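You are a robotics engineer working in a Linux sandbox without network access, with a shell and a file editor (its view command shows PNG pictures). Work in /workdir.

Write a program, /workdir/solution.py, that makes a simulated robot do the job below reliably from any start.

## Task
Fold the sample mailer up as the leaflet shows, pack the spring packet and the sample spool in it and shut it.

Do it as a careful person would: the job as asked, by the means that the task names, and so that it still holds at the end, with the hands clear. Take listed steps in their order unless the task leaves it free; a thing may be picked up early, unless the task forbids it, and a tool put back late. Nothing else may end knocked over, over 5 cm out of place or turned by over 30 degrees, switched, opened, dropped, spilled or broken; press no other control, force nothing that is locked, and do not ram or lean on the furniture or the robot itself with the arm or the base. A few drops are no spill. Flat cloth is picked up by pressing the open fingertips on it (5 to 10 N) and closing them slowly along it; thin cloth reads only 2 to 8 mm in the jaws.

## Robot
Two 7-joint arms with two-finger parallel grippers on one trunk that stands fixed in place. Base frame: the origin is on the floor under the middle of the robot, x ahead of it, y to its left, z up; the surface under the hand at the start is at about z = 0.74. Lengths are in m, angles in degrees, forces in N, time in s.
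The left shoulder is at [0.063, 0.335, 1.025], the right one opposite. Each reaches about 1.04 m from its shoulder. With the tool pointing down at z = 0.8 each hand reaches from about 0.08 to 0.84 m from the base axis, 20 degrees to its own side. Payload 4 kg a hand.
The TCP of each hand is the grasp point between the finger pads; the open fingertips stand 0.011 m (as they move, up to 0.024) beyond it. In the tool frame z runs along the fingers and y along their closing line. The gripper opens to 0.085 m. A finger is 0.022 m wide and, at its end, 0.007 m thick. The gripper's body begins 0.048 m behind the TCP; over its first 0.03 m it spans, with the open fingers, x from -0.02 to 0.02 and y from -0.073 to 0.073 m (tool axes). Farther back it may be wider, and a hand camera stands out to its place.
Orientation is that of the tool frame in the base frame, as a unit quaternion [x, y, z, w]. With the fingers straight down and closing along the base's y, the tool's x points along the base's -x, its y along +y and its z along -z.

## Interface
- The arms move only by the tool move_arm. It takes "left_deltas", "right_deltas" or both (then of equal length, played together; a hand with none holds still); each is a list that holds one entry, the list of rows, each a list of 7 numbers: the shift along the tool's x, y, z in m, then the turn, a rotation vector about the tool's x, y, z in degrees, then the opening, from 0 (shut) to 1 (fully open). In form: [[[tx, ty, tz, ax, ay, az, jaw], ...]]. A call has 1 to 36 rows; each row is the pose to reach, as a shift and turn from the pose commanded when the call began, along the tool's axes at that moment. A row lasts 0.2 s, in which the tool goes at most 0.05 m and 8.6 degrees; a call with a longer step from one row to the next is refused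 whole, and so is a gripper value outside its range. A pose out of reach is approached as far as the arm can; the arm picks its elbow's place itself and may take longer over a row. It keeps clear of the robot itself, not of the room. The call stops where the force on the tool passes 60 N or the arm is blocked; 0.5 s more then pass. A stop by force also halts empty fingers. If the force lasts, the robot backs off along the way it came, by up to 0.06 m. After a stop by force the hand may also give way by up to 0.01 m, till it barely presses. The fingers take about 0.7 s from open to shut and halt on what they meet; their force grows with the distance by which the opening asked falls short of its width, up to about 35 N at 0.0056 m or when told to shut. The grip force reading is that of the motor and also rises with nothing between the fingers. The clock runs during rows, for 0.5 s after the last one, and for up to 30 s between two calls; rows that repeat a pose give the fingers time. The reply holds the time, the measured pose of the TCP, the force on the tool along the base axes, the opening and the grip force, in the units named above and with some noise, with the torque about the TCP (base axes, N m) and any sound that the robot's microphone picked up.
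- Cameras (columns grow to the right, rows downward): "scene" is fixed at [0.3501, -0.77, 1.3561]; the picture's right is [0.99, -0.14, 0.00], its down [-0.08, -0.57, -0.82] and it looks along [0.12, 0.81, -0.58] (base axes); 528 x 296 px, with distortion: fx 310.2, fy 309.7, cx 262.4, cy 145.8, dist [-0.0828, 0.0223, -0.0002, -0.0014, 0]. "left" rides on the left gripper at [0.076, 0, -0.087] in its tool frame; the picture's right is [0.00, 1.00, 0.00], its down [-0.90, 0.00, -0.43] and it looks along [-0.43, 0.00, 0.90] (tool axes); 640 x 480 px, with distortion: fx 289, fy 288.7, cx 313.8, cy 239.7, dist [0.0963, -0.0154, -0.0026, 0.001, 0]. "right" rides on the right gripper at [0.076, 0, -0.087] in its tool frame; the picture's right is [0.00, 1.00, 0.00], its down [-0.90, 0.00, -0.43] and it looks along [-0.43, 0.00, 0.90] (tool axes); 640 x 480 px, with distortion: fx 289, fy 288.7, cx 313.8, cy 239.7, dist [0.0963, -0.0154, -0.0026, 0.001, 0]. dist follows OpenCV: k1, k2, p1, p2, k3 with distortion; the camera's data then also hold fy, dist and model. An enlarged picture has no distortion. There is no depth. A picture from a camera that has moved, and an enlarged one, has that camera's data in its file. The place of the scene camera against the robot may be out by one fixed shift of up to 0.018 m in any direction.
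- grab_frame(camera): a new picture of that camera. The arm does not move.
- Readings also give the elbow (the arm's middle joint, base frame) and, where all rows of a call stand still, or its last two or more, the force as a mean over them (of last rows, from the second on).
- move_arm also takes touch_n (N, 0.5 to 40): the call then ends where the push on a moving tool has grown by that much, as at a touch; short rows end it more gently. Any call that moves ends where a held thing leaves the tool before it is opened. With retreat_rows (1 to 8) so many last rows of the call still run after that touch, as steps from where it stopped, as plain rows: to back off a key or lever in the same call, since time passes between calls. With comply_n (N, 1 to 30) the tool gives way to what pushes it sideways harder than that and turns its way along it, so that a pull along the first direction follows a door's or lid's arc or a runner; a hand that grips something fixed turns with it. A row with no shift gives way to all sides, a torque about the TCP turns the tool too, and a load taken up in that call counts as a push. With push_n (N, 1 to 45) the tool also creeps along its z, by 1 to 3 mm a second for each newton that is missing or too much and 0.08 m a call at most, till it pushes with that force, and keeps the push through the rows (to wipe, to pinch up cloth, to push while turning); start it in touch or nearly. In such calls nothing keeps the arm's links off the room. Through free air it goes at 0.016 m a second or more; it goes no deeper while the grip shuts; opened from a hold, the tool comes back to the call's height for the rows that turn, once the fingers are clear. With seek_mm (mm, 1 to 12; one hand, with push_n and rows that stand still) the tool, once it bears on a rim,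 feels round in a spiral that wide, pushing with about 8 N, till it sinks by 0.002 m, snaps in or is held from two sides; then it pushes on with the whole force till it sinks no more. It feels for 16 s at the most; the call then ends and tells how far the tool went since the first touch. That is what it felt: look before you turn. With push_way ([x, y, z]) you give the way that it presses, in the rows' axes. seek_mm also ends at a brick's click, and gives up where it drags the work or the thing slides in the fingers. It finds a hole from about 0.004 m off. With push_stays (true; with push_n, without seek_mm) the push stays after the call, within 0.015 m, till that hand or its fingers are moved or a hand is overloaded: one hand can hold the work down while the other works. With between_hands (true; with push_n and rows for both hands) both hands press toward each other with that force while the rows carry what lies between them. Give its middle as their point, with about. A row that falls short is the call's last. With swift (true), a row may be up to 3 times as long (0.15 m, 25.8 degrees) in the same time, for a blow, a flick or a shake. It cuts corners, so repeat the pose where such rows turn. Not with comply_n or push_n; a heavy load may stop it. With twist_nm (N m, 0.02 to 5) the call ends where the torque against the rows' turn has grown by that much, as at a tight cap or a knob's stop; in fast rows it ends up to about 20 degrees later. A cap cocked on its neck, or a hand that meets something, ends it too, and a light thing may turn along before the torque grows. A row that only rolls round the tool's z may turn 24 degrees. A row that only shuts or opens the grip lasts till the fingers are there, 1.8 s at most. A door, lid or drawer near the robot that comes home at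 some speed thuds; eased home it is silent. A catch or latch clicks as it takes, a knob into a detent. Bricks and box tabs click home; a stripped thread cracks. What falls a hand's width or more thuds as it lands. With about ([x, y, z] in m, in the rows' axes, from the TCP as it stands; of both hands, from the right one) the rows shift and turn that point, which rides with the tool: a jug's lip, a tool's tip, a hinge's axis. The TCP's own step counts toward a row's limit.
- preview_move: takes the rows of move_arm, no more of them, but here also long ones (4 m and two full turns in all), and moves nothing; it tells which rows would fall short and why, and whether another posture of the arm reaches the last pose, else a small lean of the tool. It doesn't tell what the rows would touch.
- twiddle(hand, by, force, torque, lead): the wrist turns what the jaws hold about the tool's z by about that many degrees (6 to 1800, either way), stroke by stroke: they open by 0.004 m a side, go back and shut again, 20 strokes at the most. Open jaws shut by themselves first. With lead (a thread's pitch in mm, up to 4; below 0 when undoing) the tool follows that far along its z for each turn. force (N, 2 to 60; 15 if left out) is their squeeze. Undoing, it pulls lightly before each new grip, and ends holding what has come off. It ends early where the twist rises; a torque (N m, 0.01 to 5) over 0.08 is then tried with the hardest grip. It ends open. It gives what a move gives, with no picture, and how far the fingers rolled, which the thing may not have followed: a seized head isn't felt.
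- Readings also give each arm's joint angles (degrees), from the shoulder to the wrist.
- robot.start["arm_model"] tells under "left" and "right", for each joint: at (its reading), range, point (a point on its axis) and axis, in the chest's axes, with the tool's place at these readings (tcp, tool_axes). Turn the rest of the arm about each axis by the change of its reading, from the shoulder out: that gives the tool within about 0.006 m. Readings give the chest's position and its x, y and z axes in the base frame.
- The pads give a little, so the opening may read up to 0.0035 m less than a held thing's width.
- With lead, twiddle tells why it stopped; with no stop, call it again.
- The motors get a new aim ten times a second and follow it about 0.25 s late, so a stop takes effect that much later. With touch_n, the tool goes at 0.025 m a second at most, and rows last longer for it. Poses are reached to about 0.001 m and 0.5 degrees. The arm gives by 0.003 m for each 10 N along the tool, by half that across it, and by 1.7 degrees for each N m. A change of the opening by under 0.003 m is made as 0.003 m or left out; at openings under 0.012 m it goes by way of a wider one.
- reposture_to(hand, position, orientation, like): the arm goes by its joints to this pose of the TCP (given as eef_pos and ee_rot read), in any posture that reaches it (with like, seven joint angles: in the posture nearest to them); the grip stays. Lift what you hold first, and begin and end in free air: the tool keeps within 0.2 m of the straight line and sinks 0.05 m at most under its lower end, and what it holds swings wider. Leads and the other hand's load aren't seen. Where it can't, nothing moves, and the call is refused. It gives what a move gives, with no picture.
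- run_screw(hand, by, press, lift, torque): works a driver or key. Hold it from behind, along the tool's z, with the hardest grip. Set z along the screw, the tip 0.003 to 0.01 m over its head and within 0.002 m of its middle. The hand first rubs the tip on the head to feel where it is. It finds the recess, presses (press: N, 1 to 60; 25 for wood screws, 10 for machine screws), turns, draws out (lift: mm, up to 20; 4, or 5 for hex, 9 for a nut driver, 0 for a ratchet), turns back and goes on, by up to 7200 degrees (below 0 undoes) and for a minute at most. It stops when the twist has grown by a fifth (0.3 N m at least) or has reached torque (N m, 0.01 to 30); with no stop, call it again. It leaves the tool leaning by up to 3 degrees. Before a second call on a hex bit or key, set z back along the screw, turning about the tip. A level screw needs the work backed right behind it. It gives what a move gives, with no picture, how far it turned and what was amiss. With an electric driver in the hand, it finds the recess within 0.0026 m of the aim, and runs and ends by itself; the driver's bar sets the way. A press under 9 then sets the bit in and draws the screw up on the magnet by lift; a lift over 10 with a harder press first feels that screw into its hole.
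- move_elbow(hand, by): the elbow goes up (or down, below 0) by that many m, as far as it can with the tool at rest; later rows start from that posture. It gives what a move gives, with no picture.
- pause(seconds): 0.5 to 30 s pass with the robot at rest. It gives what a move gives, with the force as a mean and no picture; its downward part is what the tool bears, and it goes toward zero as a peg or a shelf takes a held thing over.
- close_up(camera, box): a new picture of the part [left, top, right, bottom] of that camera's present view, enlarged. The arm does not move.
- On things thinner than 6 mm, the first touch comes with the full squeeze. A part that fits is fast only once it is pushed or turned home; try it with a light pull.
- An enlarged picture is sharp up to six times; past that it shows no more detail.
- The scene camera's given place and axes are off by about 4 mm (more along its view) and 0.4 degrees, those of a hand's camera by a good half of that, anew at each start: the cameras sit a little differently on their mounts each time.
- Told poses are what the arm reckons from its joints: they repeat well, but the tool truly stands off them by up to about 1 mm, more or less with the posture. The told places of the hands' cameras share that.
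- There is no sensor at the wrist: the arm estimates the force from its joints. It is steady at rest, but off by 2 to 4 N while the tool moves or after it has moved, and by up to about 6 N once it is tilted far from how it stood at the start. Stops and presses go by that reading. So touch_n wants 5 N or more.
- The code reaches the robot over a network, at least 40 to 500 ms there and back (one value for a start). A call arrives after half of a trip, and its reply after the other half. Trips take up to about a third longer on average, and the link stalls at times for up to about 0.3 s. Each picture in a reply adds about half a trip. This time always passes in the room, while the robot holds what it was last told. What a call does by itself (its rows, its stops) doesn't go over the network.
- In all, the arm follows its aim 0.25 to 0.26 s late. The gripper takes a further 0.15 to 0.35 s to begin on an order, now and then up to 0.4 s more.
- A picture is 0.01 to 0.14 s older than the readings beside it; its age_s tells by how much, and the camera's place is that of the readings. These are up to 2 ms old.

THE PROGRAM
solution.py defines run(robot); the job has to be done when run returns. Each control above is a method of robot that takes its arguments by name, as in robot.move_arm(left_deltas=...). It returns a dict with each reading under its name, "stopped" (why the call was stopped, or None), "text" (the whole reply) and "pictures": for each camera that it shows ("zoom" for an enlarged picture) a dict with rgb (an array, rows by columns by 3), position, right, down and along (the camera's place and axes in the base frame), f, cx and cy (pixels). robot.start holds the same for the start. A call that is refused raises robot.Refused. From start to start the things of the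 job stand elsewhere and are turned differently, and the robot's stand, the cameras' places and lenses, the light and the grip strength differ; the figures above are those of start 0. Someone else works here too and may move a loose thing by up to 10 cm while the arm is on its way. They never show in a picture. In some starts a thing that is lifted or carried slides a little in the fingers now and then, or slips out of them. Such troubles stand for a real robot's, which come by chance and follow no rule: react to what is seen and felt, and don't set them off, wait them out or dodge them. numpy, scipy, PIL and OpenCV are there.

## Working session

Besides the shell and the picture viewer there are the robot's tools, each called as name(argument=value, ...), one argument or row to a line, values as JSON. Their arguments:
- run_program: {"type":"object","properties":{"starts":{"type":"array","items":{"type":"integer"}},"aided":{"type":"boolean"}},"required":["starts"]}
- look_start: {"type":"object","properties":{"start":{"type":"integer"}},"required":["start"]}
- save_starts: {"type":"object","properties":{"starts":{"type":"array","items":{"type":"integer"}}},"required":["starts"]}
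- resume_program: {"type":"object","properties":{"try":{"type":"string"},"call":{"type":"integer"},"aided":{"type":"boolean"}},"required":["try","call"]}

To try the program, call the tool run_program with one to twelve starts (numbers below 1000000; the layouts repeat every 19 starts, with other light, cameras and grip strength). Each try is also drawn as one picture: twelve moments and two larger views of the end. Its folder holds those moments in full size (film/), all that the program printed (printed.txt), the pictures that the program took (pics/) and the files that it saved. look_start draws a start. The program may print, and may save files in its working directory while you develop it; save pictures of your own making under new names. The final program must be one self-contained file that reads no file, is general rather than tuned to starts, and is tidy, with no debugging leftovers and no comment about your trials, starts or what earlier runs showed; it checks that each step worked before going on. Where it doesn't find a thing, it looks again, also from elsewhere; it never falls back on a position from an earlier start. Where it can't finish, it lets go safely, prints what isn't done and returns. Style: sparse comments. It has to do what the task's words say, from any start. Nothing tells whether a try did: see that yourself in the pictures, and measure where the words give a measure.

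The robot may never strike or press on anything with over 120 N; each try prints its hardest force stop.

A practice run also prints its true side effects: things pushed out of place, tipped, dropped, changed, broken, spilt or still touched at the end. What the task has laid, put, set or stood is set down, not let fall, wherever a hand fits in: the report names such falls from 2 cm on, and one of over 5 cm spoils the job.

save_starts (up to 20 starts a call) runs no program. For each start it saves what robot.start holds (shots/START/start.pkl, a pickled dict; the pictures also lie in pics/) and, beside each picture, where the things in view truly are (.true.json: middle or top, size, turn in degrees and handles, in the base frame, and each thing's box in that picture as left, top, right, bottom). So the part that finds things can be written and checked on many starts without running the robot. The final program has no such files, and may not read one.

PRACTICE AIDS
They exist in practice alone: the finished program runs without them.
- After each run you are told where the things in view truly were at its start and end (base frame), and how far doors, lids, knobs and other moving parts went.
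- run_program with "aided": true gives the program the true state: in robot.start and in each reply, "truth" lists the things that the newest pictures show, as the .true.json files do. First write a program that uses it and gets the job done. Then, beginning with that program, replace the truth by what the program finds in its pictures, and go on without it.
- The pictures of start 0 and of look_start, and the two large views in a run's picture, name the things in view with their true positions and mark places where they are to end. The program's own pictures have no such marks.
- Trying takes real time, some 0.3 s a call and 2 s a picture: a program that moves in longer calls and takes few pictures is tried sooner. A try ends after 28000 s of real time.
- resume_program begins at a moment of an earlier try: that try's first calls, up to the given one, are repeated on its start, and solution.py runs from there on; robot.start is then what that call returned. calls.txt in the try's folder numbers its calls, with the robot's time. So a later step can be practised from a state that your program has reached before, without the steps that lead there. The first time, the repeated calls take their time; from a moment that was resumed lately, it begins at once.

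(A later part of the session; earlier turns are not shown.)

resume_program(
  try="020_start0",
  call=56,
  aided=true,
)

```text
start 0: the program ran to its end; ended at 232 s after 14 calls; force stops 0; side effects: sm box right front ear is still touched; sm box right back ear is still touched; sm box left inner is still touched; picture: runs/022_start0/film.png
truly, at the start (base frame, m): sample mailer middle [0.497, 0.06, 0.741], turned 152.0 degrees; spring packet middle [0.429, -0.32, 0.749], turned 64.0 degrees; sample mailer inside top [0.495, 0.056, 0.743], turned 152.0 degrees; sample spool middle [0.4, 0.337, 0.749], turned -89.0 degrees; sample mailer left lid wing middle [0.509, -0.144, 0.741], turned to 0.0 degrees (shut 90.0, open 0.0); sample mailer right front ear middle [0.435, 0.19, 0.741], turned to -0.0 degrees (shut 90.0, open 0.0); sample mailer left back ear middle [0.559, -0.07, 0.741], turned to 0.0 degrees (shut 90.0, open 0.0); sample mailer lid middle [0.416, -0.095, 0.741], turned to -0.0 degrees (shut 90.0, open 0.0); sample mailer front wall middle [0.538, 0.138, 0.741], turned to 0.0 degrees (shut 90.0, open 0.0); sample mailer tuck flap middle [0.378, -0.168, 0.741], turned to -0.0 degrees (shut 90.0, open 0.0); sample mailer back wall middle [0.456, -0.018, 0.741], turned to -0.0 degrees (shut 90.0, open 0.0); sample mailer left outer wall middle [0.608, 0.002, 0.741], turned to -0.0 degrees (shut 90.0, open 0.0); sample mailer left wall top middle [0.639, -0.014, 0.741], turned to 0.0 degrees (shut 90.0, open 0.0); sample mailer left inner wall middle [0.669, -0.03, 0.741], turned to 0.0 degrees (shut 90.0, open 0.0); sample mailer right outer wall middle [0.386, 0.118, 0.741], turned to -0.0 degrees (shut 90.0,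 open 0.0); sample mailer left front ear middle [0.639, 0.083, 0.741], turned to -0.0 degrees (shut 90.0, open 0.0)
truly, at the end (base frame, m): sample mailer middle [0.476, 0.001, 0.741], turned -89.0 degrees; spring packet middle [0.417, -0.32, 0.749], turned 66.0 degrees; sample mailer inside top [0.48, 0.002, 0.743], turned -89.0 degrees; sample spool middle [0.4, 0.337, 0.749], turned -89.0 degrees; sample mailer left outer wall middle [0.474, 0.095, 0.773], turned to 89.3 degrees (shut 90.0, open 0.0); sample mailer left inner wall middle [0.474, 0.082, 0.778], turned to 110.8 degrees (shut 90.0, open 0.0); sample mailer left wall top middle [0.474, 0.093, 0.807], turned to 55.7 degrees (shut 90.0, open 0.0); sample mailer left front ear middle [0.442, 0.091, 0.772], turned to 89.5 degrees (shut 90.0, open 0.0); sample mailer left back ear middle [0.508, 0.092, 0.774], turned to 89.4 degrees (shut 90.0, open 0.0); sample mailer right front ear middle [0.445, -0.087, 0.772], turned to 93.7 degrees (shut 90.0, open 0.0); sample mailer right back ear middle [0.512, -0.085, 0.774], turned to 95.6 degrees (shut 90.0, open 0.0); sample mailer right outer wall middle [0.478, -0.124, 0.742], turned to 0.8 degrees (shut 90.0, open 0.0); sample mailer right lid wing middle [0.546, -0.102, 0.859], turned to 0.4 degrees (shut 90.0, open 0.0); sample mailer left lid wing middle [0.542, 0.108, 0.859], turned to 0.2 degrees (shut 90.0, open 0.0); sample mailer front wall middle [0.419, 0.0, 0.773], turned to 89.1 degrees (shut 90.0, open 0.0); sample mailer back wall middle [0.535, 0.003, 0.773], turned to 84.5 degrees (shut 90.0, open 0.0)
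truly, parts that move: sample mailer left lid wing turns from 90 (shut) to 0 (open) degrees: 0 at the start, 0 to 0.2 on the way, 0.2 at the end; sample mailer right front ear turns from 90 (shut) to 0 (open) degrees: -0 at the start, -0 to 93.8 on the way, 93.7 at the end; sample mailer left back ear turns from 90 (shut) to 0 (open) degrees: 0 at the start, 0 to 90.1 on the way, 89.4 at the end; sample mailer lid turns from 90 (shut) to 0 (open) degrees: -0 at the start, -0 to -0 on the way, -0 at the end; sample mailer front wall turns from 90 (shut) to 0 (open) degrees: 0 at the start, 0 to 91.7 on the way, 89.1 at the end; sample mailer tuck flap turns from 90 (shut) to 0 (open) degrees: -0 at the start, -0 to -0 on the way, -0 at the end; sample mailer back wall turns from 90 (shut) to 0 (open) degrees: -0 at the start, -0 to 86.7 on the way, 84.5 at the end; sample mailer left outer wall turns from 90 (shut) to 0 (open) degrees: -0 at the start, -0 to 90.6 on the way, 89.3 at the end
e=90 rfe=92 lbe=90 rbe=94 lO=90 lT=56 lI=123 off [0. 0. 0.] tilt 0 FL 3 -4 12 FR -1 1 19 | qL 3 50 -44 98 44 50 112 qR -44 93 -53 100 -29 43 141 gaps 9.2 15.6
clamp t=212 F=92 lfe=89 rfe=92 lbe=90 rbe=94 lO=87 lT=35 lI=98 off [-0.1 -0.   0.1] tilt 0 FL 2 2 0 FR 0 2 18 | qL -51 96 -76 110 42 30 157 qR -44 93 -53 100 -29 42 142 gaps 33.7 15.6
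press t=214 F=92 lfe=89 rfe=92 lbe=90 rbe=94 lO=86 lT=38 lI=91 off [-0.1 -0.   0.1] tilt 0 FL 1 -1 9 FR -1 2 18 | qL -51 97 -76 110 42 30 158 qR -44 93 -53 100 -29 42 142 gaps 33.7 15.6
press t=215 F=92 lfe=89 rfe=92 lbe=90 rbe=94 lO=85 lT=44 lI=85 off [-0.1 -0.   0.1] tilt 0 FL 0 -1 20 FR -1 2 18 | qL -52 99 -77 110 45 32 156 qR -44 93 -53 100 -29 42 141 gaps 34.8 15.6
press t=217 F=92 lfe=89 rfe=92 lbe=90 rbe=94 lO=84 lT=57 lI=73 off [-0.1 -0.   0.1] tilt 0 FL -2 -2 28 FR -1 2 18 | qL -52 99 -77 109 45 32 157 qR -44 93 -53 100 -29 42 141 gaps 36.3 15.6
press t=219 F=92 lfe=89 rfe=92 lbe=90 rbe=94 lO=83 lT=65 lI=60 off [-0.1 -0.   0.1] tilt 0 FL -4 -3 38 FR -1 2 18 | qL -52 100 -77 109 45 32 157 qR -44 93 -53 100 -29 42 141 gaps 37.6 15.6
r45 t=221 F=91 lfe=89 rfe=93 lbe=89 rbe=94 lO=87 lT=70 lI=73 off [-0.1 -0.   0.1] tilt 0 FL -1 0 17 FR -1 2 19 | qL -40 74 -69 113 47 25 137 qR -44 93 -53 100 -29 42 141 gaps 26.4 15.6
r20 t=222 F=91 lfe=90 rfe=93 lbe=89 rbe=94 lO=89 lT=72 lI=91 off [-0.1 -0.   0.1] tilt 0 FL 0 1 8 FR -1 2 19 | qL -18 54 -57 108 46 35 120 qR -44 93 -53 100 -29 42 141 gaps 17.6 15.6
   ! 224.0 stopped in row 3 (left hand): the held thing left the tool; the commanded pose is now the measured one
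r0 t=225 F=89 B=84 lfe=90 rfe=93 lbe=90 rbe=94 lO=90 lT=59 lI=114 rO=1 off [-1.6  0.   0.1] tilt 1 FL -1 0 0 FR 0 0 2 | qL 2 51 -48 98 46 53 111 qR -44 93 -53 100 -29 43 141 gaps 13.2 15.2
r0 t=226 F=89 B=84 lfe=90 rfe=94 lbe=90 rbe=96 lO=90 lT=57 lI=117 off [0.4 0.  0.1] tilt 0 FL 0 2 2 FR 0 0 2 | qL 2 52 -47 98 47 52 110 qR -44 93 -53 100 -29 42 141 gaps 13.2 15.6
g10 t=228 F=89 B=84 lfe=90 rfe=94 lbe=90 rbe=96 lO=90 lT=59 lI=119 off [ 0.4  0.2 -0.1] tilt 0 FL 3 -3 1 FR -1 1 2 | qL 2 52 -46 98 47 52 110 qR -44 93 -53 100 -29 42 141 gaps 9.9 15.6
g0 t=229 F=89 B=84 lfe=90 rfe=94 lbe=90 rbe=96 lO=90 lT=60 lI=120 off [ 0.4  0.4 -0.1] tilt 0 FL 4 -1 7 FR -1 1 2 | qL 2 52 -46 98 47 52 110 qR -44 93 -53 100 -29 42 141 gaps 9.2 15.6
open t=232 F=89 B=84 lfe=90 rfe=94 lbe=89 rbe=96 lO=89 lT=56 lI=111 off [ 0.4  0.4 -0.1] tilt 0 FL 4 -1 1 FR -1 1 2 | qL 2 52 -46 98 47 51 110 qR -44 93 -53 100 -29 42 141 gaps 30.4 15.6
```

```bash
cd /workdir; ls dev runs; cat dev/p_arms.py
```

```text
dev:
aid.py
base.py
draw.py
e1.py
e2.py
e3.py
e4.py
e5.py
e6.py
e7.py
ed.py
fake.py
kin.py
last.sh
lay.py
model.py
mont.py
p_arms.py
p_fold.py
sim.py
t1.py
t2.py
t3.py
t4.py
vis.py

runs:
002_start8
003_start8
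004_start0
005_start1
006_start1
007_start1
008_start1
009_start1
010_start1
011_start1
012_start1
013_start1
014_start1
015_start1
016_start1
017_start1
018_start1
019_start0
020_start0
021_start0
022_start0
import re

import cv2
import numpy as np
from scipy.optimize import least_squares
from scipy.spatial.transform import Rotation as Rot

# Table frame: mm, x to the robot's right, y ahead, z up from the table top.
TABLE_AXES = np.array([[0., 1, 0], [-1, 0, 0], [0, 0, 1]])
TABLE_ORIGIN = np.array([0, 0, 0.74])
RIGHT, LEFT = 1, -1
NAME = {RIGHT: 'right', LEFT: 'left'}
FAST, MID, SLOW = 40, 14, 5


class Failed(Exception):
    pass


def turn(vector):
    return Rot.from_rotvec(vector, degrees=True).as_matrix()


def sin(a):
    return np.sin(np.radians(a))


def cos(a):
    return np.cos(np.radians(a))


def wrap(a, period=360):
    return (a + period / 2) % period - period / 2


def tip_length(gap):
    return np.sqrt(57.5 ** 2 - (gap / 2 - 5.7) ** 2) - 34


def way(x, y, z, az=90, lean=(0, 0), gap=0, speed=FAST):
    """A waypoint: fingertip place, heading of the camera side, lean of the wrist, opening, mm a row."""
    return np.array([x, y, z, az, *lean, gap, speed], float)


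def tool_pose(w):
    axes = turn([-w[5], w[4], 0]) @ turn([0, 0, w[3]]) @ np.diag([1., -1, -1])
    return TABLE_ORIGIN + TABLE_AXES @ (w[:3] - axes[:, 2] * tip_length(w[6])) / 1000, TABLE_AXES @ axes


def rows_between(a, b):
    (p, r), (q, s) = tool_pose(a), tool_pose(a + (b - a) / 50)
    length = max(50000 * np.linalg.norm(q - p), np.linalg.norm(b[:3] - a[:3]))
    angle = 50 * np.degrees(Rot.from_matrix(r.T @ s).magnitude())
    n = int(np.ceil(max(1, length / b[7], angle / 7.5, abs(b[6] - a[6]) / 20)))
    return [a + (b - a) * k / n for k in range(1, n + 1)]


class Arms:
    def __init__(self, robot):
        self.robot = robot
        self.reply = robot.start
        self.aim, self.at = {}, {}
        for hand in NAME:
            self.sync(hand, 90, self.gap(hand))

    def pose(self, hand):
        name = NAME[hand]
        return np.array(self.reply[name + '_eef_pos']), Rot.from_quat(self.reply[name + '_ee_rot']).as_matrix()

    def gap(self, hand):
        return float(np.clip(1000 * self.reply[NAME[hand] + '_finger_gap'], 0, 85))

    def force(self, hand):
        return TABLE_AXES.T @ self.reply[NAME[hand] + '_wrist_force']

    def tip(self, hand, gap=None):
        p, axes = self.pose(hand)
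        return TABLE_AXES.T @ (1000 * (p - TABLE_ORIGIN) + axes[:, 2] * tip_length(self.gap(hand) if gap is None else gap))

    def sync(self, hand, az, gap):
        self.aim[hand] = self.pose(hand)
        axes = TABLE_AXES.T @ self.aim[hand][1]
        back = -axes[:, 2]
        flat = np.hypot(*back[:2]) + 1e-9
        lean = back[:2] / flat * np.degrees(np.arctan2(flat, back[2]))
        side = turn([lean[1], -lean[0], 0]) @ axes[:, 0]
        az += wrap(np.degrees(np.arctan2(side[1], side[0])) - az)
        self.at[hand] = way(*self.tip(hand, gap), az, lean, gap)

    def delta(self, hand, w):
        (p, r), (q, s) = self.aim[hand], tool_pose(w)
        return [*map(float, r.T @ (q - p)), *map(float, Rot.from_matrix(r.T @ s).as_rotvec(degrees=True)),
                float(np.clip(w[6] / 85, 0, 1))]

    def move(self, paths, **options):
        """Plays waypoint lists {hand: [...]} together; returns why it stopped early, or None."""
        rows = {hand: [r for a, b in zip([self.at[hand]] + path, path) for r in rows_between(a, b)]
                for hand, path in paths.items()}
        total, done = max(map(len, rows.values())), 0
        while done < total:
            count = min(36, total - done)
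            part = {hand: [r[min(done + k, len(r) - 1)] for k in range(count)] for hand, r in rows.items()}
            deltas = {NAME[hand] + '_deltas': [[self.delta(hand, w) for w in r]] for hand, r in part.items()}
            self.reply = self.robot.move_arm(**deltas, **options)
            for hand, r in part.items():
                self.at[hand], self.aim[hand] = r[-1], tool_pose(r[-1])
            why = self.reply['stopped']
            if why:
                row = re.search(r'row (\d+)', why)
                count = min(count, int(row.group(1))) if row else count
                for hand, r in part.items():
                    self.sync(hand, r[count - 1][3], r[count - 1][6])
                if 'left the tool' not in why:
                    return why
                for hand, r in part.items():
                    rows[hand] = rows_between(self.at[hand], np.r_[r[count - 1][:7], FAST]) + rows[hand][done + count:]
                total, done = max(map(len, rows.values())), -count
            done += count
        return None
```

```bash
cd /workdir/dev; cat p_fold.py; cat aid.py; cat e7.py
```

```text
HOME_JOINTS = [0, 20, 0, 100, 0, 60, 0]
WORK = np.array([0., 470, 0])


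class Folder:
    """Folding moves, written in the mailer's frame for the right hand and mirrored for the left."""

    def __init__(self, arms):
        self.arms = arms
        self.place = np.zeros(3)
        self.side = RIGHT

    def to_table(self, w):
        w = w.copy()
        if self.side == LEFT:
            w[[0, 3, 4]] = -w[0], 180 - w[3], -w[4]
        spin = turn([0, 0, self.place[2]])[:2, :2]
        w[:2], w[3], w[4:6] = self.place[:2] + spin @ w[:2], w[3] + self.place[2], spin @ w[4:6]
        return w

    def go(self, main=(), other=(), **options):
        paths = {hand: [self.to_table(w) for w in path] for hand, path in ((self.side, main), (-self.side, other)) if path}
        return self.arms.move(paths, **options)

    def note(self, tag):
        pass

    @staticmethod
    def press(x, y, az, lean, gap, depth, top=90, drag=(0, 0)):
        low = 3 + 11 * sin(np.hypot(*lean))
        return [way(x, y, top, az, lean, gap), way(x, y, low + 6, az, lean, gap),
                way(x + drag[0], y + drag[1], low - depth, az, lean, gap, 8)]

    @staticmethod
    def edge_lift(hinge, out, length, az, depth=19):
        def arc(angle, inset, speed=SLOW):
            reach = length - inset
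            return way(*(np.array(hinge) + np.array(out) * (11 + reach * cos(angle))),
                       reach * sin(angle) + 0.1 * max(inset, 0) - 0.4, az, speed=speed)
        above = arc(0, -8, FAST) + [0, 0, 14, 0, 0, 0, 0, 0]
        return ([above + [0, 0, 80, 0, 0, 0, 0, 0], above, arc(0, -8, 8)],
                [arc(0, depth), arc(25, depth), arc(45, depth - 6), arc(62, 7), arc(45, -12, MID), arc(3, -12, MID)])

    def front_wall(self):
        ready, lift = self.edge_lift((-30, -56.5), (0, -1), 63, 270)
        self.go(self.press(-30, 22, 90, (0, 22), 50, 26, drag=(4, -6)), ready)
        self.go(other=lift)
        self.note('lifted')
        self.go(other=[way(-30, y, z, 270, (0, -18), speed=v)
                       for y, z, v in ((-132, 5, MID), (-110, 18, 8), (-72, 34, MID), (-45, 40, MID), (-25, 31, SLOW))])
        self.note('over')
        self.go(other=[way(-30, -70, 50, 270, (0, -18), speed=MID), way(-30, -110, 85, 270, (0, -18))])

    def back_wall(self):
        ready, lift = self.edge_lift((0, 229.2), (0, 1), 57, 90)
        self.go([way(-30, 22, 40, 90, (0, 22), 50, MID)] + ready)
        self.go(other=[way(0, 0, 90, 270, (0, -18), 50)] + self.press(0, 145, 270, (0, -28), 50, 24, 50, drag=(4, 6)))
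        self.go(lift)
        self.note('tuck')
        self.go([way(0, 315, 45, 90), way(0, 262, 45, 180, gap=70), way(0, 262, 2, 180, gap=70, speed=MID),
                 way(0, 247, 4, 180, gap=70, speed=8), way(0, 232, 20, 180, gap=70, speed=8),
                 way(0, 229, 27, 180, gap=20), way(0, 229, 27, 180), way(0, 229, 27, 180)])
        self.note('pinched')
        self.go(other=[way(0, 145, 25, 270, (0, -28), 50, MID)] + self.press(0, 0, 270, (0, -15), 50, 18, 25))

        def swing(angle, gap=0, up=0):
            return way(0, 56.5 + 174.5 * cos(angle), 27 + up + 174.5 * sin(angle), 180, gap=gap, speed=25)
        self.go([swing(a) for a in (10, 20, 30, 40, 50, 60, 70, 80, 70, 60, 50, 42)])
        self.note('raised')
        self.go(other=[way(0, 0, 30, 270, (0, -15), 50, MID), way(0, 0, 75, 270, (0, -15), 50)] + self.press(-192, 0, 180, (-8, 0), 70, 20, 75))

        def shove(angle, s, lean, off=10):
            return way(-20, 56.5 + s * cos(angle) + off * sin(angle), s * sin(angle) - off * cos(angle), 180, (0, lean), speed=16)
        self.go([swing(42, 60), swing(42, 60, 40), way(0, 290, 185, 180, (0, 25)), way(-20, 280, 65, 180, (0, 55)),
                 shove(28, 150, 55), shove(50, 135, 55), shove(70, 115, 50), shove(90, 95, 45), shove(115, 85, 40, 7), shove(130, 80, 35, 5), shove(144, 80, 35, 4)])
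        self.note('over')
        self.go([shove(120, 85, 40), shove(90, 95, 45), shove(50, 120, 55)])
        self.note('back')

    def ear(self, end):
        def at(x, y, gap, speed=FAST):
            return way(x, end * y, 32, 180, (70, 0), gap, speed)
        self.go([at(175, 120, 44), at(116, 120, 44), at(116, 58, 44, 10), at(67, 57, 44, 10), at(67, 56, 12), at(67, 56, 12), at(67, 56, 12)])
        self.note('ear c')
        self.go([at(67, 56, 44), at(120, 58, 44, MID), at(175, 58, 44)])

    def turn_box(self):
        def on_front(s, gap, lean):
            return way(-40, -56.5 - s * sin(lean), 1.4 + s * cos(lean), 180, (0, -lean), gap, 30)
        self.go([way(-20, 260, 130, 180, (0, 40))],
                [way(-192, 0, 30, 180, (-8, 0), 70, MID), way(-170, -20, 90, 180, (0, 0), 70), on_front(90, 70, 18), on_front(35, 70, 18),
                 on_front(35, 10, 0), on_front(35, 0, 0), on_front(35, 0, 0)])
        begin, path = self.place.copy(), []
        for k in range(1, 13):
            self.place = begin + (WORK - begin) * k / 12
            path.append(self.to_table(on_front(35, 0, 0)))
        self.arms.move({-self.side: path})
        self.note('turned')

    def ears(self):
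        self.ear(1)
        self.ear(-1)
        self.swap()
        self.ear(1)
        self.ear(-1)

    def side_wall(self):
        ready, lift = self.edge_lift((160, 0), (1, 0), 63.5, 180, 15)
        self.go(ready + lift)
        self.note('lifted')

        def at(x, z, lean, gap=0, speed=MID):
            return way(x + gap / 2 * cos(lean), 0, z - gap / 2 * sin(lean), 270, (lean, 0), gap, speed)
        self.go([at(245, 20, 20, speed=FAST), at(232, 8, 40), at(208, 12, 40)] + [at(98 + 108 * cos(a), 108 * sin(a), 40) for a in (20, 40, 60, 80)])
        self.note('up')
        self.go([at(75, 98, 35, 44)])
        self.note('up')
        self.go([at(62, 76, 30, 44, 8)])
        self.note('flat')
        self.go([at(62, 55, 20, 44, 8)])
        self.note('down')
        self.go([at(70, 32, 0, 30, 8)])
        self.note('down')

    def raise_side(self):
        ready, lift = self.edge_lift((160, 0), (1, 0), 63.5, 180, 15)
        self.go(ready + lift)
        self.note('lifted')

        def at(x, z, lean, speed=MID):
            return way(x, 0, z, 270, (lean, 0), 0, speed)
        self.go([at(245, 20, 20, FAST), at(232, 9, 40), at(212, 14, 40)] + [at(98 + 108 * cos(a), 108 * sin(a), 40) for a in (20, 40, 60, 80)]
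                + [at(52, 98, 35)])
        self.note('up')
        self.go([at(120, 100, 35), at(185, 75, 35)])
        self.note('rest')

    def square_walls(self):
        def at(x, z, gap, speed=FAST):
            return way(x, 0, z, 0, (-84, 0), gap, speed)
        self.go(other=[at(-170, 95, 58), at(-76, 90, 58), at(-76, 75, 58, 8), at(-76, 66, 44, 2), at(-76, 54, 16, 1.5), at(-76, 49, 16, 2)])
        self.note('squared')

    def roll(self):
        def at(x, z, lean, gap, speed=8):
            return way(x - gap / 2 * cos(lean), 0, z + gap / 2 * sin(lean), 270, (lean, 0), gap, speed)
        self.go([at(150, 90, 35, 0, MID), at(115, 100, 35, 0, MID), at(135, 68, 40, 56, MID), at(94, 52, 40, 56)])
        self.note('flat')
        self.go([at(94, 46, 25, 44, 4)])
        self.note('down')
        self.go([at(94, 36, 10, 36, 4)])
        self.note('down')
        self.go([at(94.5, 27, 0, 22, 4)])
        self.note('down')
        self.go([at(94.5, 25, 0, 8, 1)])
        self.note('shut')

    def home(self, hand):
        position, axes = tool_pose(way(330 * hand, 470, 260, gap=85))
        self.arms.reply = self.arms.robot.reposture_to(
            hand=NAME[hand], position=position.tolist(), orientation=Rot.from_matrix(axes).as_quat().tolist(), like=HOME_JOINTS)
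        self.arms.sync(hand, 90, self.arms.at[hand][6])

    def turn_blank(self):
        begin = self.place.copy()
        self.side = RIGHT if wrap(begin[2]) < 0 else LEFT
        goal = np.array([-45. * self.side, 435, -90 * self.side])

        def corner(place, sx, sy, out, z, az, speed):
            x, y, _ = turn([0, 0, place[2]]) @ [sx * (153 + out), sy * (64.5 + out), 0]
            return way(place[0] + x, place[1] + y, z, az + place[2], speed=speed)

        def reach(grip):
            return max(np.hypot(*(corner(begin, h * grip[0], h * grip[1], 0, 0, 0, 0)[:2] - [335 * h, 63])) for h in NAME)
        sx, sy = min(((1, self.side), (-1, self.side)), key=reach)
        middle = (begin[2] + goal[2]) / 2
        az = 90 + wrap(middle - 90, 180) - middle
        self.arms.move({h: [corner(begin, h * sx, h * sy, out, z, az, v) for out, z, v in ((12, 70, FAST), (12, 12, FAST), (12, -0.2, 6), (-0.5, -0.2, 4))] for h in NAME})
        self.note('caged')
        self.arms.move({h: [corner(begin + (goal - begin) * k / 16, h * sx, h * sy, -0.5, -0.2, az, 25) for k in range(1, 17)] for h in NAME})
        self.note('turned')
        self.arms.move({h: [corner(goal, h * sx, h * sy, out, z, az, v) for out, z, v in ((6, 0.5, 5), (6, 90, FAST))] + [way(200 * h, 435, 120, 90)] for h in NAME})
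        self.place = goal

    def swap(self):
        self.side = -self.side
        grip = [way(-50, -56.5, z, 180, (-25, 0), gap) for z, gap in ((90, 44), (40, 44), (40, 0))]
        self.go(other=[way(-170, -70, 100, 90, (-30, 0), 44)] + grip)
        self.go([way(40, -56.5, 36, 0, gap=50), way(40, -56.5, 90, 0, gap=50), way(230, -40, 90, 90, (30, 0), 44), way(200, 100, 50, 180, (70, 0), 44)])
        self.note('swapped')

np.set_printoptions(precision=1, suppress=True, linewidth=200)
SHORT = {'front wall':'F','back wall':'B','left front ear':'lfe','right front ear':'rfe','left back ear':'lbe','right back ear':'rbe','left outer wall':'lO','left wall top':'lT','left inner wall':'lI','right outer wall':'rO','right wall top':'rT','right inner wall':'rI','lid':'L','left lid wing':'lW','right lid wing':'rW','tuck flap':'K'}
def things(r): return {t['name']: t for t in r.get('truth', [])}
def true_place(r):
    th = things(r); m = th['sample mailer']; T = lambda p: complex(-p[1], p[0]) * 1000
    P, Q = [0], [T(m['centre'])]
    for k, v in {'front wall':-56.5j,'back wall':56.5j,'left outer wall':-93.3,'right outer wall':93.3}.items():
        if 'sample mailer '+k in th: P.append(v); Q.append(T(th['sample mailer '+k]['pivot']))
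    for s, n in ((1,'right'),(-1,'left')):
        if abs(th.get(f'sample mailer {n} outer wall',{'now':9})['now']) < 2:
            for k, v in (('wall top',156.3),('inner wall',163.2)):
                if f'sample mailer {n} {k}' in th: P.append(s*v); Q.append(T(th[f'sample mailer {n} {k}']['pivot']))
    P, Q = np.array(P), np.array(Q); a = m['yaw'] + 90
    if len(P) > 3: a += np.clip(wrap(np.degrees(np.angle(((Q-Q.mean())*(P-P.mean()).conj()).sum())) - a), -.5, .5)
    c = Q.mean() - P.mean() * np.exp(1j*np.radians(a))
    return np.array([c.real, c.imag, wrap(a)])
class Spy:
    def __init__(self, robot): self.r = robot; self.start = robot.start; self.Refused = robot.Refused
    def __getattr__(self, n):
        def f(**k):
            out = getattr(self.r, n)(**k)
            odd = [l[:230] for l in out['text'].split('\n') if re.search('sound|reach|heard|stopped|limit|short|click|thud', l)]
            if odd: print('   !', out.get('time'), *odd)
            return out
        return f
class Aid(Folder):
    def __init__(self, robot): super().__init__(Arms(Spy(robot)))
    def look(self, *a, **k): self.place = true_place(self.arms.reply)
    def note(self, tag):
        L = self.arms.reply; th = things(L); I = lambda v: ' '.join(str(int(round(x))) for x in v)
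        s = ' '.join(f"{v}={th['sample mailer '+k]['now']:.0f}" for k, v in SHORT.items() if 'sample mailer '+k in th and abs(th['sample mailer '+k]['now']) > 1)
        print(f"{tag} t={L['time']:.0f}", s, *(('off', true_place(L) - self.place, 'tilt', th['sample mailer']['tilt']) if 'sample mailer' in th else ()), 'FL', I(self.arms.force(LEFT)), 'FR', I(self.arms.force(RIGHT)), '| qL', I(L['left_joint angles']), 'qR', I(L['right_joint angles']), 'gaps %.1f %.1f' % (self.arms.gap(LEFT), self.arms.gap(RIGHT)))
    def begin(self):
        self.home(LEFT); self.home(RIGHT); self.look()
        x, y, _ = turn([0,0,self.place[2]]) @ [0,60,0] + self.place
        self.arms.move({RIGHT: [way(x, y-30, 330, 90, (0,-15), 85)]}); self.arms.robot.grab_frame(camera='right')
        self.arms.move({RIGHT: [way(250, 470, 200)]}); self.look(); self.note('seen %d' % len(things(self.arms.reply)))

    def peek(self, tag, span=230, z=50):
        c = self.arms.robot.start['pictures'].get('scene') if not hasattr(self, 'cam') and 'pictures' in self.arms.robot.start else getattr(self, 'cam', None)
        self.cam = c = c or self.arms.robot.grab_frame(camera='scene')['pictures']['scene']
        d = TABLE_ORIGIN + TABLE_AXES @ [*self.place[:2], z] / 1000 - c['position']; k = c['f'] / (d @ c['along'])
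        u, v, s = c['cx'] + k * d @ c['right'], c['cy'] + k * d @ c['down'], k * span / 1000
        r = self.arms.robot.close_up(camera='scene', box=[int(u - s), int(v - s * .7), int(u + s), int(v + s * .7)])
        self.arms.reply['truth'] = list({**things(self.arms.reply), **things(r)}.values()); self.note(tag)
def run(robot):
    S = Aid(robot); S.side=LEFT; S.look()
    def at(x, z, lean, gap, speed=8):
        return way(x - gap / 2 * cos(lean), 0, z + gap / 2 * sin(lean), 270, (lean, 0), gap, speed)
    S.go([at(90,27,0,0)]*2); S.note('squeeze')
    S.go([at(94,32,5,28),at(94,48,40,34),at(94,46,65,32)]); S.note('clamp')
    for z in (36,30,24,18):
        S.go([at(94,z,65,32,3)]); S.note('press')
    S.go([at(94,34,45,24,3)]); S.note('r45')
    S.go([at(94,38,20,17,3)]); S.note('r20')
    S.go([at(94.5,36,0,13,3)]); S.note('r0')
    S.go([at(94.5,24,0,13,3)]); S.note('r0')
    S.go([at(94.5,22,0,10,3)]*2); S.note('g10')
    S.go([at(90,18,0,0,3)]*2); S.note('g0')
    S.go([at(90+15,18,0,30,20)]*4); S.note('open')
```

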